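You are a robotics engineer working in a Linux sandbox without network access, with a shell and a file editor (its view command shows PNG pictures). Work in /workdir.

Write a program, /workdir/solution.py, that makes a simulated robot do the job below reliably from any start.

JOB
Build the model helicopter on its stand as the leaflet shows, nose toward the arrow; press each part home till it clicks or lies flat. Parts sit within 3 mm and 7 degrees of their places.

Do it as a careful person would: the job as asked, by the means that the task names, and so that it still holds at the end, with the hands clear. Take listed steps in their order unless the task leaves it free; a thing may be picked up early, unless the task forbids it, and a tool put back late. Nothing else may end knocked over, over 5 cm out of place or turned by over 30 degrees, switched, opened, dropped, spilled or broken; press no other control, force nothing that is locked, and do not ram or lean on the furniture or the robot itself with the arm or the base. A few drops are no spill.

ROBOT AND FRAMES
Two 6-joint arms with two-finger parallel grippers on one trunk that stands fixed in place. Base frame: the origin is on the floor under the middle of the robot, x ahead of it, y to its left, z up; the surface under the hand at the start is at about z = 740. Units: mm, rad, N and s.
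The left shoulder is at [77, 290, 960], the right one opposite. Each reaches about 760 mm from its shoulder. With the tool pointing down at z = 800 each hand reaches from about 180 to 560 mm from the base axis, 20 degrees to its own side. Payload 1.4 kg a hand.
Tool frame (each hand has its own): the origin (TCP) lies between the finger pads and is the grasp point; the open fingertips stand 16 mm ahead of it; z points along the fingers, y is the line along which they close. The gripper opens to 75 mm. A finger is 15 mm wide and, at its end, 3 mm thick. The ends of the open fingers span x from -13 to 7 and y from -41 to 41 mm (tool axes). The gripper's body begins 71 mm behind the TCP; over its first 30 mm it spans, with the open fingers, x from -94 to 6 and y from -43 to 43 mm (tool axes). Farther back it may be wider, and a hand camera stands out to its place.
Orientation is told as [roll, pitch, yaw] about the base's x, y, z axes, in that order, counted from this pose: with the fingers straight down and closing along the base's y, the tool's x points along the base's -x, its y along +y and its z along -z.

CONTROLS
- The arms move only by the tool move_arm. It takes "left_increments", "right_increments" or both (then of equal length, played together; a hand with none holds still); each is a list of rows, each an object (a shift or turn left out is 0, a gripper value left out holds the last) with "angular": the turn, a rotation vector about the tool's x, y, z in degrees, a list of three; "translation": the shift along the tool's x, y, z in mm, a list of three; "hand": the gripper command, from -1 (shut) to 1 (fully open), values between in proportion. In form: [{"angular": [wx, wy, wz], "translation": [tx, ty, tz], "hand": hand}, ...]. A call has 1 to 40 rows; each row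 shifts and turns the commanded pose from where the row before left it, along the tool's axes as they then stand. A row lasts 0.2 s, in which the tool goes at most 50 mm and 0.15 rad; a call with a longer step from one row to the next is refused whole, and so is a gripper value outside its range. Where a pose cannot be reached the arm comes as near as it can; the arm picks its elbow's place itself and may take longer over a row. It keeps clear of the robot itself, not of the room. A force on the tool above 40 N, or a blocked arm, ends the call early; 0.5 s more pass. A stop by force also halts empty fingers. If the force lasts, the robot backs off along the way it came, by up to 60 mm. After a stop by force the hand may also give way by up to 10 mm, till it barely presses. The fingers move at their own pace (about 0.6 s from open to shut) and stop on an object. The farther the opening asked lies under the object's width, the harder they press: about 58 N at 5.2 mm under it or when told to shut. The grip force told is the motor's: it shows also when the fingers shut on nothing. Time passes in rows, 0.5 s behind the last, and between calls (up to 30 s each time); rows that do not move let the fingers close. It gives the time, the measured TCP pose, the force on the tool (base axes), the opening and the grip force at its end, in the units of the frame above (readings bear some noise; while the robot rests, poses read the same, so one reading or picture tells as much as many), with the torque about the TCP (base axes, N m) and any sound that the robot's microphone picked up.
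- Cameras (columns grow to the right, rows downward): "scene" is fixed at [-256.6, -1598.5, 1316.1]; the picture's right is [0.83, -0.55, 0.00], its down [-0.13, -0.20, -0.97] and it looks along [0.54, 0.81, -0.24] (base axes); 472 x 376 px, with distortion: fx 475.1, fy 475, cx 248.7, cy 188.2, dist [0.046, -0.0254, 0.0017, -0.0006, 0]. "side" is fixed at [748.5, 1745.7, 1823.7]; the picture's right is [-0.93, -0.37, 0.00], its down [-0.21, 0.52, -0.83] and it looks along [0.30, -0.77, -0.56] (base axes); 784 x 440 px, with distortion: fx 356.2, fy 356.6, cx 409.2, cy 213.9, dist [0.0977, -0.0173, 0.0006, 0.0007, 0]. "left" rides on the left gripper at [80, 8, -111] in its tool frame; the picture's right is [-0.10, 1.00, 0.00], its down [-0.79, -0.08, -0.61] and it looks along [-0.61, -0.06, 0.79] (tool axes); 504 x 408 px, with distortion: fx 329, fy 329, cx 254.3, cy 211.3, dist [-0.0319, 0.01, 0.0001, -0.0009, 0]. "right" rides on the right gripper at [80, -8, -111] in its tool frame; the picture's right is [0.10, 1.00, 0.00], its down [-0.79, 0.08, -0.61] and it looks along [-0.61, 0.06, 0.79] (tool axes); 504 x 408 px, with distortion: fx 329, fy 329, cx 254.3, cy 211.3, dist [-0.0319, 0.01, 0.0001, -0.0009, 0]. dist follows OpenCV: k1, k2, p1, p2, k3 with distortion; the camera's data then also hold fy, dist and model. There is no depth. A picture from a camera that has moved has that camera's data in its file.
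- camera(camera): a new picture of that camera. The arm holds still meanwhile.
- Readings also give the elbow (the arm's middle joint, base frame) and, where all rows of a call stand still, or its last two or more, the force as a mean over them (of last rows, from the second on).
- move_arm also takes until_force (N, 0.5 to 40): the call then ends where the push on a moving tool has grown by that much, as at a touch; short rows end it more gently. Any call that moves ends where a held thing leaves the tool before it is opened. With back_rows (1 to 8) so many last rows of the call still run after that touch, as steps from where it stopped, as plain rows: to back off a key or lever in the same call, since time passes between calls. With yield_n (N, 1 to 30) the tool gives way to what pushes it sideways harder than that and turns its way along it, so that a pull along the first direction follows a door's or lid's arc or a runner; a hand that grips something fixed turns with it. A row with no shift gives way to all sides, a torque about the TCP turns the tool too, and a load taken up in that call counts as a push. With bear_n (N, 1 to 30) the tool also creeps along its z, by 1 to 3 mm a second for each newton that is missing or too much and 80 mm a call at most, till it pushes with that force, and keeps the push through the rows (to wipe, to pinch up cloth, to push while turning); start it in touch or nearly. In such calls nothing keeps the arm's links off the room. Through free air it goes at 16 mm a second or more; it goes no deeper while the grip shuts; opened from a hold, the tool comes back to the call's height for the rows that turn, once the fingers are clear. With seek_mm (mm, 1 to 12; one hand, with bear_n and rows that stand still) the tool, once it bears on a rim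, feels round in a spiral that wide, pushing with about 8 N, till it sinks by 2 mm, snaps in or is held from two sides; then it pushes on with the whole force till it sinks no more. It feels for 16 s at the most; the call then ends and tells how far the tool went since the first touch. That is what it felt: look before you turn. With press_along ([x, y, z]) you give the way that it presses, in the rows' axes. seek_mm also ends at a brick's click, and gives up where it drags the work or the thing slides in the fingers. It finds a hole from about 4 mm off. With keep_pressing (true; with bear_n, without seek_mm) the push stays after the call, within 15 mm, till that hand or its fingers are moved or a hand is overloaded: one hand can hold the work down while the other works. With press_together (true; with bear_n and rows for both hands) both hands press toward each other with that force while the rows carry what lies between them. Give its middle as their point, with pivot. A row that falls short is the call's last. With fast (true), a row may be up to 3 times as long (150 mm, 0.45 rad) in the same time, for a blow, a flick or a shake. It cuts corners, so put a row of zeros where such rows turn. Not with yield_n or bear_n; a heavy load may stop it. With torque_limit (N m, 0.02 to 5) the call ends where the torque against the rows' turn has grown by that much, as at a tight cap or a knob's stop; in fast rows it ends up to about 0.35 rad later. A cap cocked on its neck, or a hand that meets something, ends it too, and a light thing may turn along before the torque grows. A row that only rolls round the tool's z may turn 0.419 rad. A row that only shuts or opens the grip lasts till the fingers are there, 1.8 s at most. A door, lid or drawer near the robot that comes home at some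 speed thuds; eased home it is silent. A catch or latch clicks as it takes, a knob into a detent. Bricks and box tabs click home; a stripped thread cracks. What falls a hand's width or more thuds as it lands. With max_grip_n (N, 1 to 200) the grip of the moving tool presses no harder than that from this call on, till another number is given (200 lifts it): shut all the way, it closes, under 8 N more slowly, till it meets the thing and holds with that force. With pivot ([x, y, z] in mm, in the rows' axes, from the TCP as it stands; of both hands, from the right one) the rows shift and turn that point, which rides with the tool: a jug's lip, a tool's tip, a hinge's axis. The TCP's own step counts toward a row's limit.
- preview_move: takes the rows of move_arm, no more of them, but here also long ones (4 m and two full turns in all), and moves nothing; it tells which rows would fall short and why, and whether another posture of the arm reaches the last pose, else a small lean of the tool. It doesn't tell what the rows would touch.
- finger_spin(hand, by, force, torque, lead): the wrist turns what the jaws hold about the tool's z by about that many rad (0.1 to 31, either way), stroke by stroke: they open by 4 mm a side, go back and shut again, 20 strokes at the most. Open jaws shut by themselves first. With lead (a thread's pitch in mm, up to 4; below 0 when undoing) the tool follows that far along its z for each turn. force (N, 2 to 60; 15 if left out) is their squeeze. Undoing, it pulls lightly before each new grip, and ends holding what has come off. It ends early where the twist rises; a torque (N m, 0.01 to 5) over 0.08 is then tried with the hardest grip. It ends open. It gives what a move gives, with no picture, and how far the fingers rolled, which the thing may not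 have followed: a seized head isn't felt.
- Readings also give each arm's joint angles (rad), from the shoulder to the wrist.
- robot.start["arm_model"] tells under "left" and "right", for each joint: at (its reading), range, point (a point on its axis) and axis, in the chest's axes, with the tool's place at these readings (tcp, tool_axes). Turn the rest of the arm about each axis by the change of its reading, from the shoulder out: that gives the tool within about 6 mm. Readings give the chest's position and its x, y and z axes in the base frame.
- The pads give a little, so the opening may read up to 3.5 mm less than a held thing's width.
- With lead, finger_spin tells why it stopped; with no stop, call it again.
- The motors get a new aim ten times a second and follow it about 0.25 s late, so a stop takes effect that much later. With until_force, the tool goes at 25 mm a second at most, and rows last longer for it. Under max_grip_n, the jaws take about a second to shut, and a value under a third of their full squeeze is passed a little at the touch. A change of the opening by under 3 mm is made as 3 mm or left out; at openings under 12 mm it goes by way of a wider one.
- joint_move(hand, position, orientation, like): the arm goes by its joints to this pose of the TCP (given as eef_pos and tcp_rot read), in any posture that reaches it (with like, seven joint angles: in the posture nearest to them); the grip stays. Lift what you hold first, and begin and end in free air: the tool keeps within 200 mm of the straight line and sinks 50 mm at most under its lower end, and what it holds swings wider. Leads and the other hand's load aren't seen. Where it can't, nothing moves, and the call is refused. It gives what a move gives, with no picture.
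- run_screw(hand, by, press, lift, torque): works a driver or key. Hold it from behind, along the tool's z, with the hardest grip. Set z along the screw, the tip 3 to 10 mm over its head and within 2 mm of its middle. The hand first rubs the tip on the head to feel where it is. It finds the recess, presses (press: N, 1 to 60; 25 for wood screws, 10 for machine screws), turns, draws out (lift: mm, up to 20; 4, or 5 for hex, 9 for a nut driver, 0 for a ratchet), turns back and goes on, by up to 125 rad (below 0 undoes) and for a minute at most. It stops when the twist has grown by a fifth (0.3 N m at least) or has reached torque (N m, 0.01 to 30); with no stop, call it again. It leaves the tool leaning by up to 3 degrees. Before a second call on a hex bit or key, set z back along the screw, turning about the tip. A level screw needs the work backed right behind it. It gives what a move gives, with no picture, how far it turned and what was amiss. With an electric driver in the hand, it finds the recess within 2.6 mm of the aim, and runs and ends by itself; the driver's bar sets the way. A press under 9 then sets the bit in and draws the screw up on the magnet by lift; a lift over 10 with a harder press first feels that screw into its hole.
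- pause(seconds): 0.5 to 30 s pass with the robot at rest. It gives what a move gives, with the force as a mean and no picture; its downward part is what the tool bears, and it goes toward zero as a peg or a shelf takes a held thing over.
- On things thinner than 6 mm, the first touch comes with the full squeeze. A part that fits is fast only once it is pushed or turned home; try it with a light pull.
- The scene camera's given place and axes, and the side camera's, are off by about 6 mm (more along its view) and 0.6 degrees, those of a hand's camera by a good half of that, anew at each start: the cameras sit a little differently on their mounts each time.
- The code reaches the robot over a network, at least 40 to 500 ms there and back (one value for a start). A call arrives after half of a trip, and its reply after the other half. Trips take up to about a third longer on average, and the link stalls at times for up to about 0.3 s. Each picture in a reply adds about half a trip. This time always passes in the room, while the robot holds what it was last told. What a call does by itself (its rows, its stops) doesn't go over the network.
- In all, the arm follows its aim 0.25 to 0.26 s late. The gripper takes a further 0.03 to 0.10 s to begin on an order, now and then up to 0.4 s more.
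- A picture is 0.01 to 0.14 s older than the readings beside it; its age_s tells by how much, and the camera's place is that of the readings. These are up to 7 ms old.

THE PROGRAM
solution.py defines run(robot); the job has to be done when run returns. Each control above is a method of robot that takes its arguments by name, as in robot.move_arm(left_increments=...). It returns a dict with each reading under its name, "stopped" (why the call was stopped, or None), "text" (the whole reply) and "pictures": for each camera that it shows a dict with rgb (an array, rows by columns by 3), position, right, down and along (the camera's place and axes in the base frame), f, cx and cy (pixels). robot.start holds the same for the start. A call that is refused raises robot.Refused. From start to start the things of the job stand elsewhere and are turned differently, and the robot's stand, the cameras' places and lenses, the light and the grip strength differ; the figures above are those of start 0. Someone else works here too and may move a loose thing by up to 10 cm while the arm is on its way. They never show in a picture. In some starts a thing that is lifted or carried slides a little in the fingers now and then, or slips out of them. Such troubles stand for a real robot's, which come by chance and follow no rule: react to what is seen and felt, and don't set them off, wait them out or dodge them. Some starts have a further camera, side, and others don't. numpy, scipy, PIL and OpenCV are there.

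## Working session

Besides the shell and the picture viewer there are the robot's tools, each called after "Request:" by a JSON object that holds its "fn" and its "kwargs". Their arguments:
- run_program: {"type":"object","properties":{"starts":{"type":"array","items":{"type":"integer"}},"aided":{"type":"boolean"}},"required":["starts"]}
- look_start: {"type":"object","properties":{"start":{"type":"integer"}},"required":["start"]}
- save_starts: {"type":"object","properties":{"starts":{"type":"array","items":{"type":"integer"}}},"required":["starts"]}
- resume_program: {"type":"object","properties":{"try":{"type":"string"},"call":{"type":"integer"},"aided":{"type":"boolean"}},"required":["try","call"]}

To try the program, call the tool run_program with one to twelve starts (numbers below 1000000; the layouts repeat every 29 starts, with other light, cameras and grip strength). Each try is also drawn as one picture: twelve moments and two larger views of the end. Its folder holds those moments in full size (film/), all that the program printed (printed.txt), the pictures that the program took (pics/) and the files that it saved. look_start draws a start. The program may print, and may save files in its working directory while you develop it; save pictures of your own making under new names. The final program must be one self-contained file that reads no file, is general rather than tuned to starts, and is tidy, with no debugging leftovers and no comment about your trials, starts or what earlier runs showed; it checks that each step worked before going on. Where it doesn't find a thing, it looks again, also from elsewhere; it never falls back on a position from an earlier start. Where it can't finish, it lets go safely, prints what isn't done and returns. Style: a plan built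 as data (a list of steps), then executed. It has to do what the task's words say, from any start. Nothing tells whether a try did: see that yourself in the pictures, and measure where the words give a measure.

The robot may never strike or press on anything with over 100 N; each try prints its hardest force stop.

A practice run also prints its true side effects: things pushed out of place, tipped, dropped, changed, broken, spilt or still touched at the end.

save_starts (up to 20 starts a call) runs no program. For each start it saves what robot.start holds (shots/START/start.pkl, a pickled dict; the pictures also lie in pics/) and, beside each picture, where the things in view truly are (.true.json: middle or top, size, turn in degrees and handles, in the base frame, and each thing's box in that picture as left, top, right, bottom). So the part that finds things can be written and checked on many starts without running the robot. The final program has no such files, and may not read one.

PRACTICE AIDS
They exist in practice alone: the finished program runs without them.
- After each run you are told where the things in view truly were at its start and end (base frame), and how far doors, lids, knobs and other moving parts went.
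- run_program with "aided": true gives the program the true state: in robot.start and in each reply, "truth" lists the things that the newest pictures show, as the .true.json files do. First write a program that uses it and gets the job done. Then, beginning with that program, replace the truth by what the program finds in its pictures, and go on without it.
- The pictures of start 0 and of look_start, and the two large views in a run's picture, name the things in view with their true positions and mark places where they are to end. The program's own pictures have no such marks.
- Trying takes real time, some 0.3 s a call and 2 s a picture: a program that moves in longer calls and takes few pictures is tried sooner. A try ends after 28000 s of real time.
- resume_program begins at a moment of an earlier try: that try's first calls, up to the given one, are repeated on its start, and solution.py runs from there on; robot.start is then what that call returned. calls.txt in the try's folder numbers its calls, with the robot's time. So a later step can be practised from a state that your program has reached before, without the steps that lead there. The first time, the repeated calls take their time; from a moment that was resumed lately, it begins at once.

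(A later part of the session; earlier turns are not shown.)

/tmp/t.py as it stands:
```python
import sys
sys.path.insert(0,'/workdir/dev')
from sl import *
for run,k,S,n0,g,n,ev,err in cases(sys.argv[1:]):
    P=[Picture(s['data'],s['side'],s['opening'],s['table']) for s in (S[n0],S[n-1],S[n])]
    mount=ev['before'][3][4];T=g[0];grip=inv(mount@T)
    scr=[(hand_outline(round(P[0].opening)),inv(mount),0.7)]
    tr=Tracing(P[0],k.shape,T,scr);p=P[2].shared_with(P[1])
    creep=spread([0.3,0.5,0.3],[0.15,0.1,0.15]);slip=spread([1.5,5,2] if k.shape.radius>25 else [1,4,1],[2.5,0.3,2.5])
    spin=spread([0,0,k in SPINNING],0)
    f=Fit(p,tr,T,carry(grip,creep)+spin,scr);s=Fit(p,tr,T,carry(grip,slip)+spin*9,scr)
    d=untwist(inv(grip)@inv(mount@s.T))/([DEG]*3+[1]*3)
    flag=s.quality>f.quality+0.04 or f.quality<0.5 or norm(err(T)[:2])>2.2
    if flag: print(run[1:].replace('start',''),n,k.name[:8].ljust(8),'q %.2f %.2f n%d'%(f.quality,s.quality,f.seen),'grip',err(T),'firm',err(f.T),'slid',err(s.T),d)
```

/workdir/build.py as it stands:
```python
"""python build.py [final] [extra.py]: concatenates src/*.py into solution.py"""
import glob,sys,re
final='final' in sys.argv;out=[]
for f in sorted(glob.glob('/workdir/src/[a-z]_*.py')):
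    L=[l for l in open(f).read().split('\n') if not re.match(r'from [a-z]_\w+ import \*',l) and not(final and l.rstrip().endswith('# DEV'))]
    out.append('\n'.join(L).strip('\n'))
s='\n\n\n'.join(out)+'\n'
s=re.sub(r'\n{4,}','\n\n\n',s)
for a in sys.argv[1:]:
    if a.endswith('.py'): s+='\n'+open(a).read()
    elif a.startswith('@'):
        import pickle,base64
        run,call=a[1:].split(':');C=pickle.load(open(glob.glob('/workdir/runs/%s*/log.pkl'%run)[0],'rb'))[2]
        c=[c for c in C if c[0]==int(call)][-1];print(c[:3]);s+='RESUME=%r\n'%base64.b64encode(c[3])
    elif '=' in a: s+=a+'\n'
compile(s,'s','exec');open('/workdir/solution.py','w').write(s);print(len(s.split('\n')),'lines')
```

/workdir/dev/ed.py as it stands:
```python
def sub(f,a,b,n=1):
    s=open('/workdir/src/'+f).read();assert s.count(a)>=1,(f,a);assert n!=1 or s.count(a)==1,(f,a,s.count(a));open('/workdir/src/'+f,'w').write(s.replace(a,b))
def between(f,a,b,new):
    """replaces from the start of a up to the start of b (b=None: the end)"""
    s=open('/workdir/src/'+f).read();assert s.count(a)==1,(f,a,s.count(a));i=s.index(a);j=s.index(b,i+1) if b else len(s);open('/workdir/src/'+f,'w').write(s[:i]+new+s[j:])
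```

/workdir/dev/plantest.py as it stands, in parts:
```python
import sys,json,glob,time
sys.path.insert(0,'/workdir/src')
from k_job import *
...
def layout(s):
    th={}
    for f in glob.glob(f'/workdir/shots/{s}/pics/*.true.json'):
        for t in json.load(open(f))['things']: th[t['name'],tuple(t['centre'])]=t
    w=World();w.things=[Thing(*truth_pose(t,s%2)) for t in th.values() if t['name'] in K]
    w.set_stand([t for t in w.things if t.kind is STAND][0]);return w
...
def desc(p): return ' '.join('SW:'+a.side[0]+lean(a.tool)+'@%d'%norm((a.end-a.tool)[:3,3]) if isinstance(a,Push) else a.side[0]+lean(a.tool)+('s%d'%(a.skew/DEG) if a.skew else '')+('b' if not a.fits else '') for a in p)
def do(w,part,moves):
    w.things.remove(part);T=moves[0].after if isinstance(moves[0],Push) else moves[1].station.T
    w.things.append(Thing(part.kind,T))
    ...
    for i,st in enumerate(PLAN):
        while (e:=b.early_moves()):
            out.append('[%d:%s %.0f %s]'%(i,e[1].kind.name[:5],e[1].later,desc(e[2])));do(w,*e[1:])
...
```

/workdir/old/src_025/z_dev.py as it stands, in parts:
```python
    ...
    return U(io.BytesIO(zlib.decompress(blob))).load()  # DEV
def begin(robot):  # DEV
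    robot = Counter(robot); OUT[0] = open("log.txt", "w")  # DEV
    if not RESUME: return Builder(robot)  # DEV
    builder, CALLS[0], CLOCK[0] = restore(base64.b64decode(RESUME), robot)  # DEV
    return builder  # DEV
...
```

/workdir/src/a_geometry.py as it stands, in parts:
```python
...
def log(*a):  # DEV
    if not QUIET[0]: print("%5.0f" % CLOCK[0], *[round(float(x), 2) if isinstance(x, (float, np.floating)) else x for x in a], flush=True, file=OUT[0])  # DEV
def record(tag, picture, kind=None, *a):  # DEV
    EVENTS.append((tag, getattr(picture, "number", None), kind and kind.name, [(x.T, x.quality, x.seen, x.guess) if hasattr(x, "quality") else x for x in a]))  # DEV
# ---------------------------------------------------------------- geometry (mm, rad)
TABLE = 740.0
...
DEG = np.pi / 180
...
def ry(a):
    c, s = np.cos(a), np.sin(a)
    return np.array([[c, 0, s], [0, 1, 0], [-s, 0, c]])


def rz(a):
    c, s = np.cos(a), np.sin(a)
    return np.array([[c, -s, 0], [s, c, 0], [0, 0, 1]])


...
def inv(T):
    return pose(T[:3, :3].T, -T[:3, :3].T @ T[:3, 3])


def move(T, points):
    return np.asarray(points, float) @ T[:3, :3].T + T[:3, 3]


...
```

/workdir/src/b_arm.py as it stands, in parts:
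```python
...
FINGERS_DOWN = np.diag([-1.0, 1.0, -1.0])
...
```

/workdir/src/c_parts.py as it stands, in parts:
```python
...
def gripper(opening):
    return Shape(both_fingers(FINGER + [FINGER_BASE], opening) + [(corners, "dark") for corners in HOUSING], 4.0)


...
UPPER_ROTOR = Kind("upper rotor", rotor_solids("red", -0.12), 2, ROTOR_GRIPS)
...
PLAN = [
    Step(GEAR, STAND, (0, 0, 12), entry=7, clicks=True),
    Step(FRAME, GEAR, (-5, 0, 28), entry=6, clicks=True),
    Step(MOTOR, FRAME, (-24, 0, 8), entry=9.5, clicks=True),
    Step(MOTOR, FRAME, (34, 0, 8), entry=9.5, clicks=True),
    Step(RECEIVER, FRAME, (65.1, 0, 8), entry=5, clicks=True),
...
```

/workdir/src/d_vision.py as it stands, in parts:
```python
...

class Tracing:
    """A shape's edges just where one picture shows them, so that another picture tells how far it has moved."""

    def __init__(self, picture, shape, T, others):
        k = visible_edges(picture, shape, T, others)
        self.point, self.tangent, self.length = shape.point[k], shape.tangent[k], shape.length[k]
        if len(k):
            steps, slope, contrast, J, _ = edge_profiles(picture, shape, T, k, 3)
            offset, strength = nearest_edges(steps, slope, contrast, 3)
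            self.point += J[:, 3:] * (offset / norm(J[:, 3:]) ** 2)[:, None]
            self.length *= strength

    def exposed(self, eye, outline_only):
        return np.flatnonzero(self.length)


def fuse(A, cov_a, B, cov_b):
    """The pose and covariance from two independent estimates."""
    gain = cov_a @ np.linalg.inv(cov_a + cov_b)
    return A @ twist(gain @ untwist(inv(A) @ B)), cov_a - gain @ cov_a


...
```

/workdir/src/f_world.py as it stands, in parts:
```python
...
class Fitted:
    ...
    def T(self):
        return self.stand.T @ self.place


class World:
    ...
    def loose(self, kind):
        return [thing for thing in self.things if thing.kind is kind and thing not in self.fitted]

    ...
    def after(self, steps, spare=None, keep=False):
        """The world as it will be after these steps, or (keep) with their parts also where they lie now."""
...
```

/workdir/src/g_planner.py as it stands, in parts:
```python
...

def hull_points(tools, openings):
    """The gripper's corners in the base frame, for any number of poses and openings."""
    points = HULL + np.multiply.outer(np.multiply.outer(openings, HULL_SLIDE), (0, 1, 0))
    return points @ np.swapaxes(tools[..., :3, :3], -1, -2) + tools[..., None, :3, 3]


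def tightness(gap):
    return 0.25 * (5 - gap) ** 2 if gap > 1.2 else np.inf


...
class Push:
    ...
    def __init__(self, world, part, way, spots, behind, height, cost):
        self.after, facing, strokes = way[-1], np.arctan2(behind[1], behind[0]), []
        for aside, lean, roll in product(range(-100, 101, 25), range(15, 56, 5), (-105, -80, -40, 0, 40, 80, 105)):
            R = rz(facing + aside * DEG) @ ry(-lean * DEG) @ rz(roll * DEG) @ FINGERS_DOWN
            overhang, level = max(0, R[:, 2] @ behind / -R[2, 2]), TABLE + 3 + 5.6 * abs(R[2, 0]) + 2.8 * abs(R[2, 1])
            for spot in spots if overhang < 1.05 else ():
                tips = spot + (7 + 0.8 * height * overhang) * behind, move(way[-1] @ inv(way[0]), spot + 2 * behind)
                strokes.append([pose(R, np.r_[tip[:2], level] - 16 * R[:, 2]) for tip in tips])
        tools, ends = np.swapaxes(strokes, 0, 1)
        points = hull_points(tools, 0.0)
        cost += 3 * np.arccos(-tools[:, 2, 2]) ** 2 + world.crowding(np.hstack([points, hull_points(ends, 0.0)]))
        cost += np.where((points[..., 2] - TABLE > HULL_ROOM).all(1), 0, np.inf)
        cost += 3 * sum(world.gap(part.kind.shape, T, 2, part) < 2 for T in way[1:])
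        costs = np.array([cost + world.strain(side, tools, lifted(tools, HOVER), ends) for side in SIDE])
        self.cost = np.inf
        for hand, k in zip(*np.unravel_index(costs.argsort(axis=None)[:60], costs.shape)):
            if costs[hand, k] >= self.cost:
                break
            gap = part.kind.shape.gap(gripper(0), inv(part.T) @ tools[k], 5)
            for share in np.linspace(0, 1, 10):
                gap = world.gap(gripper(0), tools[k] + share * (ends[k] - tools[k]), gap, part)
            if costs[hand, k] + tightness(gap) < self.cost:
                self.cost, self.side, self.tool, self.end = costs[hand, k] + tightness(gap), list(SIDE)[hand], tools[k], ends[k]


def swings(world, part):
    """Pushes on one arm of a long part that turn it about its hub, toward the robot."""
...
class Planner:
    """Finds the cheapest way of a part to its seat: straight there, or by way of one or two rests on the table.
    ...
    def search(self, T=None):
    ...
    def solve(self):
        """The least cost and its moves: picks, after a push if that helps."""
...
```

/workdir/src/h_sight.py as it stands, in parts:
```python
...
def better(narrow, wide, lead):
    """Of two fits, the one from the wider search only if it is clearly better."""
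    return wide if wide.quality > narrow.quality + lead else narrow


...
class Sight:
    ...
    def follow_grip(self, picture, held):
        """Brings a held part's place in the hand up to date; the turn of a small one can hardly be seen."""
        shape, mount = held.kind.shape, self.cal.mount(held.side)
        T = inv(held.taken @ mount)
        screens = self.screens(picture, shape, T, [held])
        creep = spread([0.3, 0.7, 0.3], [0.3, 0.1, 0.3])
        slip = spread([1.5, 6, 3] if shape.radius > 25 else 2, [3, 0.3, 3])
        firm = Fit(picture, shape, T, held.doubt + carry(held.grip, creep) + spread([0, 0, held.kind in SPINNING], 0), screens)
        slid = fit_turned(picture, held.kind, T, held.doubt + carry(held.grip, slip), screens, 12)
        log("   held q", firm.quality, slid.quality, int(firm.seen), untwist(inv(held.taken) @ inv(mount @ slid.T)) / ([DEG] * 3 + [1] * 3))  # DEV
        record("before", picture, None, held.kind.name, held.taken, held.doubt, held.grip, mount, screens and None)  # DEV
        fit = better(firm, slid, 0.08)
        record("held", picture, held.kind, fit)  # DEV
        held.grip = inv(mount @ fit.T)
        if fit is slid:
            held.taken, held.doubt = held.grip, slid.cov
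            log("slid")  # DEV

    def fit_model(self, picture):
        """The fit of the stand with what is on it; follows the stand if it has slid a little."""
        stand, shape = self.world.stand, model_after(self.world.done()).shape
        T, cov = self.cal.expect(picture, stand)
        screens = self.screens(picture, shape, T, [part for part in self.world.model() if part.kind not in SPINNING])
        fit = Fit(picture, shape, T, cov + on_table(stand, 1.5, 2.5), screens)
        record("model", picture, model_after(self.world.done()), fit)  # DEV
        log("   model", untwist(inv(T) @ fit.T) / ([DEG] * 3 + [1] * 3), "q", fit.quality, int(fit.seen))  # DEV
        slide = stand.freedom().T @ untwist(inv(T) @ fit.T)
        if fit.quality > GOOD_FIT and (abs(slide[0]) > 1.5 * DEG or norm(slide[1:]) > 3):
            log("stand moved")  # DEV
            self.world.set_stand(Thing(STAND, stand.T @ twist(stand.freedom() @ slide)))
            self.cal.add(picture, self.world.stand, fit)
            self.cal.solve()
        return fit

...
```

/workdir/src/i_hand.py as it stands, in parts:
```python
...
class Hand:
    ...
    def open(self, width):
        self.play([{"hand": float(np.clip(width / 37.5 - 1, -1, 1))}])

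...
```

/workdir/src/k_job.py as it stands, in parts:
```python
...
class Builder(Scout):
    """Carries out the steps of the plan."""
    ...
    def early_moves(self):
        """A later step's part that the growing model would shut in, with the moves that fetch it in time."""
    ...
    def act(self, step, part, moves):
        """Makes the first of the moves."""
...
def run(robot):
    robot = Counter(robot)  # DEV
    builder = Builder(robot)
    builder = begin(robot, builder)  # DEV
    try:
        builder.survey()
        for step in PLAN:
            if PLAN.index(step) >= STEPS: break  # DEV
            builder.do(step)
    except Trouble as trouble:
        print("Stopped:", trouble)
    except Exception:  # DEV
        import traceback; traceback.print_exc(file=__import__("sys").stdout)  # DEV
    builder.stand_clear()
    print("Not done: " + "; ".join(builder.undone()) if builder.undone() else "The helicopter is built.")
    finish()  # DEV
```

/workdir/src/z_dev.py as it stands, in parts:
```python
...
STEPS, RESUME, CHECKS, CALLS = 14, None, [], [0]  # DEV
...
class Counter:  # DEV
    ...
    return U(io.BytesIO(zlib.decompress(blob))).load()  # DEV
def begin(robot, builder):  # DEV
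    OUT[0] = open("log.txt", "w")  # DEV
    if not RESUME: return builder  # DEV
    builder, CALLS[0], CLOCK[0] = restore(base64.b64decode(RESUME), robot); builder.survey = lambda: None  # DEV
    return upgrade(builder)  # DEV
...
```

```bash
cd /workdir && cat > /tmp/e.py <<'E'
import sys
sys.path.insert(0,'dev')
from ed import *
between('g_planner.py','        self.after, facing, strokes = way[-1]','        points = hull_points(tools, 0.0)','''        R = rz(np.arctan2(behind[1], behind[0])) @ PUSH_TURNS
        overhang = np.maximum(0, R[:, :, 2] @ behind / -R[:, 2, 2])
        k, spots = np.tile(np.flatnonzero(overhang < 1.05), len(spots)), np.repeat(spots, (overhang < 1.05).sum(), 0)
        self.after, (tools, ends) = way[-1], np.tile(np.eye(4), (2, len(k), 1, 1))
        for poses, tips in ((tools, spots + np.outer(7 + 0.8 * height * overhang[k], behind)),
                            (ends, move(way[-1] @ inv(way[0]), spots + 2 * behind))):
            tips[:, 2] = TABLE + 3 + np.abs(R[k, 2, :2]) @ (5.6, 2.8)
            poses[:, :3, :3], poses[:, :3, 3] = R[k], tips - 16 * R[k, :, 2]
''')
sub('g_planner.py','''

def hull_points(''','''PUSH_TURNS = np.array([rz(aside * DEG) @ ry(-lean * DEG) @ rz(roll * DEG) @ FINGERS_DOWN for aside, lean, roll
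                       in product(range(-100, 101, 25), range(15, 56, 5), (-105, -80, -40, 0, 40, 80, 105))])


def hull_points(''')
sub('g_planner.py','''            for share in np.linspace(0, 1, 10):
                gap = world.gap(gripper(0), tools[k] + share * (ends[k] - tools[k]), gap, part)''','''            for share in np.linspace(0, 1, 10) if gap > 1.2 else ():
                gap = world.gap(gripper(0), tools[k] + share * (ends[k] - tools[k]), gap, part)''')
E
python /tmp/e.py; cat > /tmp/pf.py <<'E'
import sys
sys.path.insert(0,'/workdir/dev')
from plantest import *
w=layout(12)
st=PLAN[12];part=w.loose(UPPER_ROTOR)[0]
for t in w.things: print(t.kind.name,t.T[:2,3],'%.0f'%np.degrees(np.arctan2(t.T[1,0],t.T[0,0])),end='; ')
print()
for W in (w,w.after(PLAN[:12],part)):
  p=Planner(W,st,part)
  for s in list(swings(W,part)):
    print('%.1f'%s.cost,desc([s]) if s.cost<99 else '',s.after[:2,0],'%.1f'%p.search(s.after)[0])
E
OMP_NUM_THREADS=1 python /tmp/pf.py; python dev/sm.py 025_start12 | grep -i "rotor\|flybar" | head -8 | cut -c1-200
```

```text
stand [525. 140.] -90; battery [587. 557.] -29; swashplate [412. 213.] -156; lower rotor [677. 275.] -90; spacer [443.  -3.] 132; upper rotor [706. -52.] -89; landing gear [418. 451.] 10; frame [604. 362.] -80; motor [455.4 -77.9] -78; motor [ 494.3 -275.1] 17; main shaft [341.4  80.8] 178; receiver [ 419. -191.] -68; tail boom [543.  -62.3] -83; canopy [458. 342.] -92; flybar [620.  40.] -105; shaft block [ 622. -130.] -90; 
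inf  [-0.7 -0.7] inf
inf  [-0.9 -0.4] 15.8
inf  [-1.  -0.1] 14.3
18.4 SW:l+54/t53@71 [ 0.7 -0.7] 16.0
25.2 SW:l+54/t53@94 [ 0.9 -0.4] 18.5
24.4 SW:l+54/t53@114 [ 1.  -0.1] 14.5
inf  [-0.7 -0.7] 14.9
inf  [-0.9 -0.4] 15.8
inf  [-1.  -0.1] 15.8
inf  [ 0.7 -0.7] inf
inf  [ 0.9 -0.4] 28.0
inf  [ 1.  -0.1] 17.3
153/62 flybar SW:r+19/t19 l+40w15 l+40w15 l-14w15 l-14w15: {swung [-6.6 6.4 1.5] None} {find flybar 0.07 0.04 0.02 [634 30.8 740]}
315/119 upper rotor SW:l-45/t43 r+45w20 r+45w20 l-10w17 l-10w17: {swung [-3.4 1 -1.3] None} {find upper rotor 0.57 0.33 0.19 0.25 0.16 0.17 0.13 [655.7 -99.6 740]}
356/132 upper rotor l+45w20 l+45w20 l-10w17 l-10w17: q0.51
394/145 upper rotor l+45w19 l-10w17 l-10w17:
1807/809 lower rotor SW:l+29/t-29 l+40w17 l+40w17 l+14w17 l+14w17: {swung [0.3 -0.9 2.1] None} {find lower rotor 0.14 0.05 0.03 [562.5 339.3 740]} {find lower rotor 0.51 0.26 0.26 0.20 0.27 0.22 0.12 
1879/826 lower rotor l+29w17 l+29w17: q0.7
1907/849 lower rotor l+29w16 l+14w17 l+14w17:
1932/863 lower rotor l+14w17 l+14w17: q0.79
```

```bash
cd /workdir && sed "s#/workdir/src#/workdir/old/src_025#; s/a,Push/a,Swing/; s/\[0\],Push/[0],Swing/" dev/plantest.py > /tmp/pt_old.py && (OMP_NUM_THREADS=1 python /tmp/pt_old.py 12 19 17 11 | cut -c1-330) ; cat >> /tmp/pf.py <<'E'
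import g_planner
src=open('/workdir/src/g_planner.py').read().replace('[:60]','[:600]').replace("            if costs[hand, k] + tightness(gap) < self.cost:","            n=locals().get('n',0)+1\n            if costs[hand, k] + tightness(gap) < self.cost:\n                print(n,np.isfinite(costs).sum(),end=' ')")
ns={};exec(src,ns)
for s in list(ns['swings'](w,part)): print('%.1f'%s.cost)
E
OMP_NUM_THREADS=1 python /tmp/pf.py | tail -6
```

```text
12 144s [0:flyba 21 SW:r+25/t24@67 r+45 r+45 l-14 l-14]; [0:flyba 26 r+45 r+45 l-14 l-14]; [0:upper inf SW:l-45/t-43@174 r+45b r+45b l-10 l-10]; [0:upper 16 r+45b r+45b l-10 l-10]; lower 16(SW:l-29/t-28@91 l+35 l+35 l+14 l+14)
19 68s [0:flyba 16 r+0 r+0 r-19 r-19]; [1:upper inf SW:r+35/t-34@119 r+40 r+40 r+19 r+19]; [1:upper 17 r+40 r+40 r+19 r+19]; lower 18(SW:l+35/t34@103 l+45 l+45 r-14 r-14)
17 41s lower 16(SW:l-29/t28@139 l+40 l+40 l-4 l-4); upper 22(SW:r-45/t43@94 r+45 r+45 l+10 l+10)
11 88s [0:tail  inf r+44/t-44b r-45/t45b r+0 r+0]; upper 17(SW:r+35/t34@112 r+35 r+35 r+0 r+0)
9 11 9 11 9 11 inf
inf
inf
18.4
25.2
24.4
```

```bash
cd /workdir && cat > /tmp/e.py <<'E'
import sys
sys.path.insert(0,'dev')
from ed import *
between('k_job.py','    def early_moves(self):','    def next_moves','''    def early_moves(self):
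        """The later steps' parts that the growing model would shut in, each with the cost and the moves that fetch it in time."""
        world, todo = self.world, self.world.todo()
        for i, step in enumerate(todo[1:], 1):
            if not self.early_moves_left[step] or any(other.kind is step.kind for other in todo[i + 1:]):
                continue
            for part in world.loose(step.kind):
                if part.later is None:
                    part.later = Planner(world.after(todo[:i], part), step, part).solve()[0]
                if part.later > 15:
                    cost, moves = Planner(world, step, part).solve()
                    if cost < part.later - 1.5 and (cost < 17 or i == 1
                                                    or cost < Planner(world.after(todo[:1], part), step, part).solve()[0] - 0.3):
                        yield cost, moves, step, part

''')
between('k_job.py','        step = self.world.todo()[0]\n','    def act(','''        step, ways = self.world.todo()[0], list(self.early_moves())
        ways = ways or [(*Planner(self.world, step, part).solve(), step, part) for part in self.world.loose(step.kind)]
        _, moves, chosen, part = min(ways, key=lambda way: way[0])
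        self.early_moves_left[chosen] -= 1
        return chosen, part, moves

''')
E
python /tmp/e.py; python - <<'E'
s=open('/workdir/dev/plantest.py').read()
s=s.replace("while (e:=b.early_moves()):","while (e:=min(b.early_moves(),key=lambda a:a[0],default=None)):\n            e=(e[2],e[3],e[1]);b.early_moves_left[e[0]]-=1")
open('/workdir/dev/plantest.py','w').write(s)
E
cp /tmp/t.py dev/tt.py; OMP_NUM_THREADS=1 python dev/tt.py 023 025 2>&1 | cut -c1-220
```

```text
Traceback (most recent call last):
  File "/workdir/dev/tt.py", line 3, in <module>
    from sl import *
  File "/workdir/dev/sl.py", line 4, in <module>
    from lv import *
  File "/workdir/dev/lv.py", line 7, in <module>
    KINDS.update({'model%d'%i:model_after(i) for i in range(15)})
                              ~~~~~~~~~~~^^^
  File "/workdir/src/c_parts.py", line 217, in model_after
    parts = [(STAND, np.eye(4))] + [(step.kind, place_on_stand(step)) for step in steps if step.kind not in SPINNING]
                                                                                  ^^^^^
TypeError: 'int' object is not iterable
```

```bash
cd /workdir && cat > /tmp/e.py <<'E'
import sys
sys.path.insert(0,'dev')
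from ed import *
sub('k_job.py','self.early_moves_left[chosen] -= 1','self.early_moves_left[chosen] -= chosen is not step')
sub('a_geometry.py','kind and kind.name,','kind and kind.name + ("_%d" % len(kind.shape.pieces)) * (kind.name == "model"),')
E
python /tmp/e.py; sed -i "s/KINDS.update({'model%d'%i:model_after(i) for i in range(15)})/KINDS.update({n:m for i in range(15) for m in [model_after(tuple(PLAN[:i]))] for n in ('model%d'%i,'model_%d'%len(m.shape.pieces))})/" dev/lv.py;  OMP_NUM_THREADS=1 python dev/tt.py 023 025 2>&1 | cut -c1-220
```

```text
23_0 37 motor    q 0.52 0.62 n67 grip [-0.6  0.1 -2.5 -0.4] firm [-0.7  0.2 -2.5 -0.4] slid [ 1.3  0.1 -0.8  7.4] [-1.2 -8.1 -0.6 -0.5  0.2 -0. ]
23_0 49 receiver q 0.79 0.88 n74 grip [-0.3 -0.9  0.3  0.6] firm [-0.2 -0.9  0.3  0.5] slid [-0.  -0.9  0.6  1.2] [ 0.  -1.7 -0.1  0.3  0.   0.3]
23_0 54 battery  q 0.83 0.92 n61 grip [-0.5  0.7 -0.3 -0.7] firm [-0.7  0.7 -0.3 -0.9] slid [-1.4  0.9  1.1  2.1] [ 0.4 -3.3 -0.2  0.1 -0.1  1.4]
23_0 117 tail boo q 0.63 0.72 n73 grip [ 0.5 -2.   0.6  0. ] firm [ 0.5 -2.   0.3  0.2] slid [ 1.2 -2.1 -2.   1.4] [-0.1 -1.3 -0.1  1.  -0.1 -1. ]
23_0 129 lower ro q 0.30 0.53 n94 grip [-0.3  2.9  2.6  0.1] firm [-0.3  2.9  2.6  0.1] slid [-0.6  1.4 -0.8  0.4] [ 2.1  2.   1.8 -3.9  0.4 -1.3]
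23_2 42 motor    q 0.67 0.74 n79 grip [ 1.2  1.1 -0.4  0.3] firm [ 1.2  1.1 -0.4  0.4] slid [ 0.7 -0.7 -0.4  1.2] [-0.1 -1.4  0.3 -0.6 -0.   1.6]
23_2 52 battery  q 0.64 0.79 n59 grip [ 0.6 -0.3 -1.1  0.4] firm [ 0.5 -0.3 -1.1  0.4] slid [-0.6 -0.3  0.6  0.9] [-0.1 -0.9 -0.2 -1.  -0.   1.6]
23_3 37 motor    q 0.79 0.84 n86 grip [ 0.4 -0.1  0.6  0.2] firm [ 0.4 -0.1  0.7  0.2] slid [-0.6 -0.2  0.6  1. ] [-0.1 -0.9  0.1 -0.3  0.   0.8]
23_3 62 main sha q 0.61 0.62 n192 grip [-2.6  2.5  0.5 -0.7] firm [-2.6  2.5  0.5 -0.7] slid [-2.9  2.6  0.5 -0.7] [-0.4 -0.  -0.1 -0.2  0.1  0.3]
23_3 102 lower ro q 0.77 0.76 n178 grip [ 1.5  5.6  0.5 -0.8] firm [ 1.5  5.5  0.5 -0.7] slid [ 1.4  5.1  0.4 -0.5] [-0.1 -0.1  0.3  0.3 -0.  -0.4]
23_3 114 upper ro q 0.59 0.57 n92 grip [ 1.2 -2.6  0.2 -1.7] firm [ 1.2 -2.6  0.2 -1.6] slid [ 1.1 -2.2  0.2 -1.4] [ 0.6  0.2  0.3 -0.3  0.   0.3]
23_5 65 receiver q 0.60 0.68 n63 grip [ 1.1  1.1 -0.1 -0.6] firm [ 1.2  1.2 -0.  -0.6] slid [1.  1.2 0.2 0.4] [ 0.2 -1.5 -0.1  0.5  0.   0.2]
23_5 75 battery  q 0.76 0.82 n57 grip [-0.4 -0.5 -0.1  0.1] firm [-0.2 -0.5 -0.1  0.3] slid [ 0.5 -0.4  1.   1.5] [ 0.1 -1.5  0.3 -0.6  0.1  1.1]
23_5 97 tail boo q 0.32 0.40 n101 grip [-1.2  0.9  1.2  0.3] firm [-1.2  0.8  1.2  0.3] slid [-1.1  0.7  1.2  1.5] [-1.1 -0.1  0.6  0.1  0.2 -0. ]
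23_6 42 motor    q 0.76 0.75 n96 grip [-2.5  0.2  1.2 -0.5] firm [-2.5  0.2  1.2 -0.5] slid [-2.5  0.3  1.2 -0.2] [-0.1  0.4 -0.  -0.   0.   0. ]
23_6 53 motor    q 0.56 0.68 n84 grip [1.1 0.1 1.6 0.4] firm [1.1 0.1 1.6 0.5] slid [-0.4  0.9  3.   7.3] [-1.2 -6.8 -0.7 -0.5  0.2 -0.1]
23_6 68 main sha q 0.42 0.48 n160 grip [ 2.  -1.3  0.6 -0.5] firm [ 2.  -1.3  0.6 -0.6] slid [ 1.8 -1.6  0.6 -0.2] [ 1.4  0.1 -0.3 -0.  -0.2  0.1]
23_6 110 swashpla q 0.81 0.86 n62 grip [-0.1 -0.9  0.6 -0.1] firm [-0.  -0.9  0.7 -0. ] slid [ 0.1 -0.7  0.5 -0.1] [-0.3 -0.2  0.1  0.2 -0.  -0.2]
23_6 148 upper ro q 0.56 0.46 n64 grip [ 3.7 -3.2  2.   0.2] firm [ 3.8 -3.2  2.   0.2] slid [ 3.7 -3.6  2.8  2. ] [-0.  -1.4 -1.8  0.7 -0.2  0.7]
25_0 47 receiver q 0.77 0.84 n75 grip [-0.1 -1.   0.   0. ] firm [-0.1 -1.   0.   0.1] slid [-0.  -1.   0.2  1.7] [-0.1 -1.7  0.   0.4  0.   0.2]
25_0 52 battery  q 0.83 0.93 n61 grip [ 0.4  0.6 -0.8  0.4] firm [ 0.2  0.6 -0.9  0.6] slid [-0.6  0.7  0.7  3.6] [ 0.1 -3.6 -0.4 -0.  -0.   1.5]
25_0 74 tail boo q 0.67 0.67 n139 grip [ 0.3 -2.6 -0.9  0.3] firm [ 0.3 -2.6 -0.8  0.2] slid [ 0.3 -1.8  0.4 -0.8] [ 0.6 -1.2  0.6  0.2  0.1  0.1]
25_0 85 tail boo q 0.68 0.79 n74 grip [ 0.6 -1.9 -0.4  0.2] firm [ 0.5 -2.  -0.6  0.4] slid [ 1.1 -2.1 -2.5  1.5] [-0.3 -1.2 -0.2  0.8 -0.1 -0.8]
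25_12 61 motor    q 0.59 0.74 n74 grip [ 0.2 -0.   0.8 -0.9] firm [ 0.   0.1  0.8 -0.4] slid [-1.3  0.7  2.3  6.2] [-1.3 -6.9 -0.8 -0.5  0.2  0. ]
25_12 71 receiver q 0.72 0.77 n52 grip [ 1.8  1.3 -1.9 -0.7] firm [ 1.8  1.3 -2.  -0.6] slid [ 2.1  1.3 -2.3  0.2] [ 0.  -1.2 -0.1  0.6  0.  -0.4]
25_12 101 main sha q 0.55 0.60 n70 grip [ 0.5 -0.2 -1.6 -0.7] firm [ 0.7 -0.1 -1.5 -0.7] slid [ 0.2 -0.1 -0.2 -0.4] [-0.1 -0.8 -0.1 -0.9  0.   1.1]
25_12 130 tail boo q 0.46 0.53 n106 grip [ 0.9  4.3  3.8 -3.9] firm [ 0.8  4.3  3.7 -3.9] slid [ 0.2  3.5  4.5 -3.2] [-0.1  0.7 -0.8 -0.7  0.   0.3]
25_12 174 flybar   q 0.65 0.65 n107 grip [  -4.7   -2.1   -1.4 -178.6] firm [  -4.7   -2.1   -1.4 -178.6] slid [  -4.8   -2.4   -1.2 -178.3] [-0.6 -0.4  0.2 -0.1  0.   0.2]
25_12 187 flybar   q 0.74 0.79 n149 grip [  -0.4   -0.3   -0.  -179.7] firm [  -0.4   -0.3   -0.1 -179.8] slid [  -0.3   -0.4    1.1 -176.9] [ 0.3  3.3  0.5 -1.3 -0.1  0.9]
25_12 231 flybar   q 0.52 0.56 n117 grip [  -0.8   -0.8   -0.1 -179.7] firm [  -0.8   -0.9   -0.2 -179.6] slid [  -1.3   -1.2    0.1 -179.2] [-0.5 -0.4 -0.2 -0.4  0.1  0.4]
25_12 238 flybar   q 0.55 0.56 n124 grip [  -2.5   -1.1   -1.6 -179.6] firm [  -2.5   -1.1   -1.6 -179.6] slid [  -2.5   -1.2   -1.5 -179.4] [-0.2 -0.1 -0.3 -0.   0.1  0. ]
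25_14 38 motor    q 0.74 0.79 n95 grip [-0.7 -0.9  2.9  0.3] firm [-0.7 -0.9  2.9  0.3] slid [-0.9 -0.3 -0.2  1.6] [-0.1  1.6 -0.   1.3  0.  -2.8]
25_14 43 motor    q 0.69 0.80 n99 grip [ 0.5 -1.6  2.8  0.2] firm [ 0.3 -1.4  2.9  0.8] slid [ 0.  -0.5  0.6  0.5] [ 0.4  0.5  0.2  0.8 -0.  -2.3]
25_14 130 upper ro q 0.77 0.88 n154 grip [ 0.3 -1.3 -0.1  0.2] firm [ 0.3 -1.2 -0.1  0. ] slid [-1.2 -0.4  0.7  0.1] [-0.1 -0.3  0.  -1.1 -0.1  1.7]
25_3 42 motor    q 0.58 0.78 n99 grip [-0.5  0.3 -0.4 -0.5] firm [-0.5  0.3 -0.5 -0.7] slid [1.4 0.4 0.2 5.3] [ 0.9 -6.   0.6 -0.2 -0.1 -0.7]
25_3 65 motor    q 0.66 0.74 n87 grip [1.3 0.4 1.  0.2] firm [1.3 0.4 1.  0.2] slid [ 0.7  0.3 -1.   2.2] [-0.6  2.1 -0.3  0.4  0.1 -1.8]
25_3 100 tail boo q 0.80 0.80 n155 grip [1.5 2.1 2.  0.5] firm [1.6 2.1 2.  0.6] slid [1.4 2.1 1.8 0.8] [ 0.3  0.1  0.   0.1  0.  -0.2]
25_4 42 motor    q 0.71 0.77 n96 grip [ 0.9  0.3  0.  -0.8] firm [ 0.9  0.3  0.  -0.8] slid [ 1.   0.4 -0.8 -0.6] [-0.  -0.2 -0.1  0.6 -0.  -0.6]
25_7 42 motor    q 0.52 0.62 n102 grip [-0.5 -0.4  0.3 -0.5] firm [-0.5 -0.3  0.3 -0.4] slid [ 0.   0.8 -2.4 -0.8] [-0.4  0.3 -0.5  1.4  0.  -2.6]
25_7 54 motor    q 0.59 0.64 n98 grip [ 0.3 -0.   1.7  0.2] firm [ 0.2 -0.   1.7 -0.2] slid [-1.8  0.2  1.6 -4.1] [ 1.6 -7.8  0.7  0.6 -0.3 -1.2]
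25_7 77 battery  q 0.86 0.90 n60 grip [  -0.1   -0.1    0.7 -179.8] firm [  -0.3   -0.1    0.7 -179.8] slid [  -1.1    0.     2.2 -176.9] [ 0.3 -3.3 -0.4 -0.1 -0.1  1.5]
25_7 122 upper ro q 0.73 0.80 n137 grip [ 1.3 -0.3  1.3 -1.7] firm [ 1.2 -0.2  1.2 -1.6] slid [ 1.7 -0.5  1.6  0. ] [ 0.6  2.3  1.7 -0.9  0.2  0.5]
25_8 42 motor    q 0.63 0.70 n89 grip [-0.8 -0.1  2.7 -0.7] firm [-0.8 -0.1  2.7 -0.5] slid [-0.4  0.6  0.7  0.1] [-0.2  1.4 -0.2  0.6 -0.  -1.9]
```

```bash
cd /workdir && for d in runs/02[35]_start*; do awk -v r=${d#runs/} '/==/{k=$3" "$4} /held q/{ if ($5>$4+0.08 || $4<0.45) print r,k,$4,$5,$6,$7,$8,$9,$10,$11,$12,$13 }' $d/log.txt; done | sed 's/_start/_/' | grep -v "25_12 flybar" | cut -c1-110; OMP_NUM_THREADS=1 python dev/sl.py 023 025 | grep -v flybar | cut -c1-120
```

```text
023_0 motor l-44w17 0.68 0.78 112 [ 0.2 2. 0.8 -1.3 0.1 0.9]
023_0 tail boom 0.65 0.76 166 [-1.6 -4.1 0.3 -2.6 0.4 3.1] 
023_0 lower rotor 0.17 0.49 226 [ 4.6 0.7 3.6 -5.6 0.9 3.6]
023_2 motor l-45w17 0.68 0.85 111 [-2.4 -5.3 -1. 1.4 0.1 -2. ]
023_2 tail boom 0.64 0.79 140 [ 2.1 2.2 1.3 -0.8 0.3 1.6]
023_2 lower rotor 0.57 0.71 202 [-3.2 -0.9 -1. -0.2 -0.8 0.5] 
023_2 lower rotor 0.23 0.78 209 [-1.3 -4.5 -3.7 1.8 0.2 -1.3] 
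023_2 flybar r+5w14 0.62 0.78 135 [-0.2 -1.6 -1.1 0. 0.4 0.8] 
023_3 main shaft 0.36 0.35 194 [-0. 3.2 0.1 -0.4 0. 3.1] 
023_3 upper rotor 0.25 0.32 248 [-2.9 9.2 -1.2 -1.5 -0.8 -0.3] 
023_5 motor r+45w17 0.65 0.75 110 [ 0.2 -0. 1.5 -2.7 0.1 3.7]
023_5 receiver r+25w21 0.53 0.65 76 [-0.2 -2.6 0.5 -0.3 0.1 1.2] 
023_5 main shaft 0.57 0.77 196 [-0.1 -0.3 -0.3 -4.1 0.1 -2.1] 
023_5 tail boom 0.43 0.44 82 [ 0.5 -0.5 -0.8 0.9 -0. -0.6]
023_5 lower rotor 0.25 0.63 202 [-2.8 -3.2 -2. 0.3 -0.7 0.6] 
023_6 motor l-49w17 0.64 0.74 113 [ 0.2 1.4 0.3 -1. 0. 0.5]
023_6 motor r+70w17 0.51 0.78 113 [ 0.3 3.5 -0.4 -3. 0. 2.1]
023_6 motor r+66w17 0.12 0.78 115 [-1.2 -7.8 1.5 5.9 0.4 8.7] 
023_6 main shaft 0.26 0.24 196 [ 2.2 -1.5 7. 1.6 -0.4 -4.9]
023_6 main shaft 0.24 0.22 196 [-1.5 -0.2 -5.4 6.6 -0. -0.5] 
023_6 main shaft 0.18 0.22 196 [-0.5 1.8 -0.6 3.4 0.1 0.3] 
023_6 spacer r+50w13 0.75 0.84 44 [ 0.3 -2.9 -0.2 -0.5 -0. 1.6]
025_0 tail boom 0.62 0.81 165 [-0.9 -3.8 0.2 -2.3 0.3 2.9] 
025_12 motor l-45w17 0.66 0.84 104 [-1.7 -5.6 -0.9 -0.3 0.1 -1.2] 
025_12 receiver l+14w21 0.61 0.7 71 [ 0. -1.8 -0.2 0.7 0.1 -0.2]
025_12 main shaft 0.33 0.4 197 [-0.2 1.5 -1.1 -0.7 -0.1 1.8] 
025_14 main shaft 0.54 0.65 92 [-0.1 -1.1 0.1 -1.4 0.1 3.4] 
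025_14 lower rotor 0.69 0.82 165 [-1.1 -2.2 0.5 0.3 -0.3 0.4] 
025_3 motor r-44w17 0.78 0.9 111 [ 0.9 -5.7 1.1 -0.8 0. -0.4]
025_3 main shaft 0.54 0.67 79 [-0.1 -1.4 -0. -1.8 -0.1 3.9] 
025_7 motor r-44w17 0.67 0.86 114 [ 2. -6.2 0.7 1.5 -0. -3.1]
23_0 37 motor    grip [-0.6  0.1 -2.5 -0.4] used [-0.6  0.2 -1.3  1. ] q 0.67 0.78
23_0 106 tail boo grip [-0.4 -1.2 -0.6 -0.2] used [ 3.5 -0.7  6.3 -4.6] q 0.72 0.76
23_0 129 lower ro grip [-0.3  2.9  2.6  0.1] used [-1.1 -3.1  1.3  0.2] q 0.24 0.79
23_2 37 motor    grip [ 0.4 -0.3  0.4 -1.7] used [ 2.2  0.6 -1.2  4.1] q 0.49 0.85
23_2 106 lower ro grip [-0.4  2.   0.9  0.1] used [-0.1  2.6  1.   1. ] q 0.31 0.71
23_3 62 main sha grip [-2.6  2.5  0.5 -0.7] used [-2.7  2.5  0.5 -1. ] q 0.68 0.66
23_3 102 lower ro grip [ 1.5  5.6  0.5 -0.8] used [ 1.1  4.8  1.2 -0.7] q 0.61 0.75
23_3 114 upper ro grip [ 1.2 -2.6  0.2 -1.7] used [ 1.  -2.2  0.2 -1.8] q 0.21 0.25
23_5 65 receiver grip [ 1.1  1.1 -0.1 -0.6] used [-0.5  1.   0.7  1.4] q 0.57 0.65
23_5 82 main sha grip [-1.3  1.3  4.3 -0.5] used [-1.5  1.1 -0.4 -0.7] q 0.50 0.77
23_6 42 motor    grip [-2.5  0.2  1.2 -0.5] used [-2.3  0.2  1.1 -0.4] q 0.51 0.61
23_6 68 main sha grip [ 2.  -1.3  0.6 -0.5] used [ 2.  -1.2  0.6 -0.2] q 0.51 0.56
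23_6 135 spacer   grip [ 0.5 -0.7  0.2  0.1] used [ 2.2 -1.9  0.6  2.9] q 0.73 0.84
23_6 148 upper ro grip [ 3.7 -3.2  2.   0.2] used [ 3.1 -2.7  1.8  0.6] q 0.26 0.75
25_0 74 tail boo grip [ 0.3 -2.6 -0.9  0.3] used [ 3.9 -2.1  5.7 -3.5] q 0.71 0.79
25_12 61 motor    grip [ 0.2 -0.   0.8 -0.9] used [-1.8  1.1  1.2  5. ] q 0.61 0.84
25_12 71 receiver grip [ 1.8  1.3 -1.9 -0.7] used [ 2.1  1.2 -2.2  0.8] q 0.61 0.70
25_12 130 tail boo grip [ 0.9  4.3  3.8 -3.9] used [ 0.5  3.9  3.8 -3.7] q 0.71 0.47
25_14 65 main sha grip [-0.7  0.  -1.3 -0.6] used [ 0.1 -1.5  1.9  0.5] q 0.73 0.65
25_14 106 lower ro grip [-0.9 -0.7  1.1  0.1] used [-1.1 -1.   1.5  2.5] q 0.80 0.82
25_3 42 motor    grip [-0.5  0.3 -0.4 -0.5] used [1.4 0.6 0.8 5.1] q 0.74 0.90
25_3 85 main sha grip [-2.1  0.3 -3.2 -0.6] used [-0.1 -0.7  0.3  0.7] q 0.68 0.67
25_3 100 tail boo grip [1.5 2.1 2.  0.5] used [1.6 2.  2.5 0.6] q 0.78 0.72
25_7 54 motor    grip [ 0.3 -0.   1.7  0.2] used [-1.9  0.  -1.3 -5. ] q 0.67 0.86
25_7 97 tail boo grip [-0.2 -0.1 -0.2  0.3] used [1.7 0.1 3.8 2.5] q 0.58 0.59
```

```bash
cd /workdir && cat > /tmp/e.py <<'E'
import sys
sys.path.insert(0,'dev')
from ed import *
between('d_vision.py','class Tracing:','def fuse(','')
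between('h_sight.py','        fit = better(firm, slid, 0.08)','    def fit_model','''        if slid.quality > 1.4 * firm.quality + 0.03:
            firm, held.taken, held.doubt = slid, inv(mount @ slid.T), slid.cov
            log("slid")  # DEV
        fit = better(firm, slid, 0.04) if held.tries == 1 else firm
        record("held", picture, held.kind, fit)  # DEV
        held.grip = inv(mount @ fit.T)

''')
sub('h_sight.py','''        """Brings a held part's place in the hand up to date; the turn of a small one can hardly be seen."""''','''        """Brings a held part's place in the hand up to date; weak signs of a slide count only after a failed try."""''')
E
python /tmp/e.py; python build.py @025_start16:150
```

```text
(150, 2, False)
2265 lines
```

Request:
{"fn": "resume_program", "kwargs": {"try": "025_start16", "call": 150, "aided": true}}

```text
start 16: the program crashed; ended at 329 s after 0 calls; force stops 0; side effects: none; picture: runs/027_start16/film.png
truly, at the start (base frame, mm): building stand middle [441.0, 36.0, 749.0], turned 6.0 degrees; flight battery middle [329.0, 173.0, 749.0], turned 110.0 degrees; swashplate middle [371.0, -177.0, 746.0], turned 178.0 degrees; lower rotor middle [628.0, 138.0, 747.0], turned -87.0 degrees; rotor spacer middle [457.0, -146.0, 749.0], turned -66.0 degrees; upper rotor middle [661.0, -192.0, 747.0], turned -82.0 degrees; landing gear middle [321.0, 294.0, 757.0], turned -90.0 degrees; helicopter frame middle [525.0, 386.0, 758.0], turned -68.0 degrees; motor middle [240.0, -93.0, 749.0], turned 132.0 degrees; motor middle [354.0, -251.0, 749.0], turned -4.0 degrees; main shaft middle [533.0, -289.0, 756.0], turned -144.0 degrees; receiver middle [406.0, -274.0, 749.0], turned 113.0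 degrees; tail boom middle [310.0, -359.0, 757.0], turned 24.0 degrees; canopy middle [424.0, 163.0, 761.0], turned 3.0 degrees; flybar middle [569.0, -19.0, 749.0], turned -83.0 degrees; shaft block middle [536.0, -250.0, 755.0], turned -85.0 degrees
truly, at the end (base frame, mm): building stand middle [441.0, 36.0, 749.0], turned 6.0 degrees; flight battery middle [329.0, 173.0, 749.0], turned 110.0 degrees; swashplate middle [371.0, -177.0, 746.0], turned 178.0 degrees; lower rotor middle [628.0, 138.0, 747.0], turned -87.0 degrees; rotor spacer middle [457.0, -146.0, 749.0], turned -66.0 degrees; upper rotor middle [661.0, -192.0, 747.0], turned -82.0 degrees; landing gear middle [441.0, 36.0, 769.0], turned -174.0 degrees; helicopter frame middle [436.0, 36.0, 798.0], turned 5.0 degrees; motor middle [240.0, -93.0, 749.0], turned 132.0 degrees; motor middle [354.0, -251.0, 749.0], turned -4.0 degrees; main shaft middle [533.0, -289.0, 756.0], turned -144.0 degrees; receiver middle [406.0, -274.0, 749.0], turned 113.0 degrees; tail boom middle [310.0, -359.0, 757.0], turned 24.0 degrees; canopy middle [424.0, 163.0, 761.0], turned 3.0 degrees; flybar middle [340.0, 424.0, 749.0], turned -1.0 degrees; shaft block middle [536.0, -250.0, 755.0], turned -85.0 degrees
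  329    > taken
Traceback (most recent call last):
  File "solution.py", line 2216, in run
    builder = Builder(robot)
  File "solution.py", line 1983, in __init__
    super().__init__(robot)
    ~~~~~~~~~~~~~~~~^^^^^^^
  File "solution.py", line 1856, in __init__
    self.hands = {side: Hand(robot, side, self.world) for side in SIDE}
                        ~~~~^^^^^^^^^^^^^^^^^^^^^^^^^
  File "solution.py", line 1505, in __init__
    self.table = table_colour([robot.start["pictures"][side]["rgb"]])
                               ~~~~~~~~~~~~~~~~~~~~~~~^^^^^^
KeyError: 'right'
```

```bash
cd /workdir && cat > /tmp/e.py <<'E'
import sys
sys.path.insert(0,'dev')
from ed import *
sub('k_job.py','''    robot = Counter(robot)  # DEV
    builder = Builder(robot)
    builder = begin(robot, builder)  # DEV
''','''    robot, Builder = Counter(robot), begin  # DEV
    builder = Builder(robot)
''')
sub('z_dev.py','def begin(robot, builder):','def begin(robot):')
sub('z_dev.py','if not RESUME: return builder','if not RESUME: return Builder(robot)')
E
python /tmp/e.py; python build.py @025_start16:150
```

```text
(150, 2, False)
2264 lines
```

Request:
{"fn": "resume_program", "kwargs": {"try": "025_start16", "call": 150, "aided": true}}

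```text
start 16: the program ran to its end; ended at 1965 s after 912 calls; force stops 0; side effects: none; picture: runs/028_start16/film.png
truly, at the start (base frame, mm): building stand middle [441.0, 36.0, 749.0], turned 6.0 degrees; flight battery middle [329.0, 173.0, 749.0], turned 110.0 degrees; swashplate middle [371.0, -177.0, 746.0], turned 178.0 degrees; lower rotor middle [628.0, 138.0, 747.0], turned -87.0 degrees; rotor spacer middle [457.0, -146.0, 749.0], turned -66.0 degrees; upper rotor middle [661.0, -192.0, 747.0], turned -82.0 degrees; landing gear middle [321.0, 294.0, 757.0], turned -90.0 degrees; helicopter frame middle [525.0, 386.0, 758.0], turned -68.0 degrees; motor middle [240.0, -93.0, 749.0], turned 132.0 degrees; motor middle [354.0, -251.0, 749.0], turned -4.0 degrees; main shaft middle [533.0, -289.0, 756.0], turned -144.0 degrees; receiver middle [406.0, -274.0, 749.0], turned 113.0 degrees; tail boom middle [310.0, -359.0, 757.0], turned 24.0 degrees; canopy middle [424.0, 163.0, 761.0], turned 3.0 degrees; flybar middle [569.0, -19.0, 749.0], turned -83.0 degrees; shaft block middle [536.0, -250.0, 755.0], turned -85.0 degrees
truly, at the end (base frame, mm): building stand middle [441.0, 37.0, 749.0], turned 6.0 degrees; flight battery middle [368.0, 29.0, 798.0], turned -175.0 degrees; swashplate middle [441.0, 36.0, 838.0], turned -74.0 degrees; lower rotor middle [441.0, 36.0, 851.0], turned -114.0 degrees; rotor spacer middle [442.0, 37.0, 867.0], turned 178.0 degrees; upper rotor middle [441.0, 37.0, 883.0], turned -20.0 degrees; landing gear middle [441.0, 37.0, 769.0], turned -174.0 degrees; helicopter frame middle [436.0, 36.0, 798.0], turned 5.0 degrees; motor middle [470.0, 39.0, 806.0], turned -85.0 degrees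; motor middle [412.0, 34.0, 806.0], turned -113.0 degrees; main shaft middle [441.0, 37.0, 846.0], turned -85.0 degrees; receiver middle [501.0, 42.0, 797.0], turned -174.0 degrees; tail boom middle [586.0, 49.0, 813.0], turned 4.0 degrees; canopy middle [350.0, 28.0, 810.0], turned 6.0 degrees; flybar middle [441.0, 37.0, 900.0], turned 6.0 degrees; dust cover middle [265.0, -750.0, 779.0], turned -90.0 degrees
The helicopter is built.
cpu 73, time 1965, calls 1062, pictures 118
```

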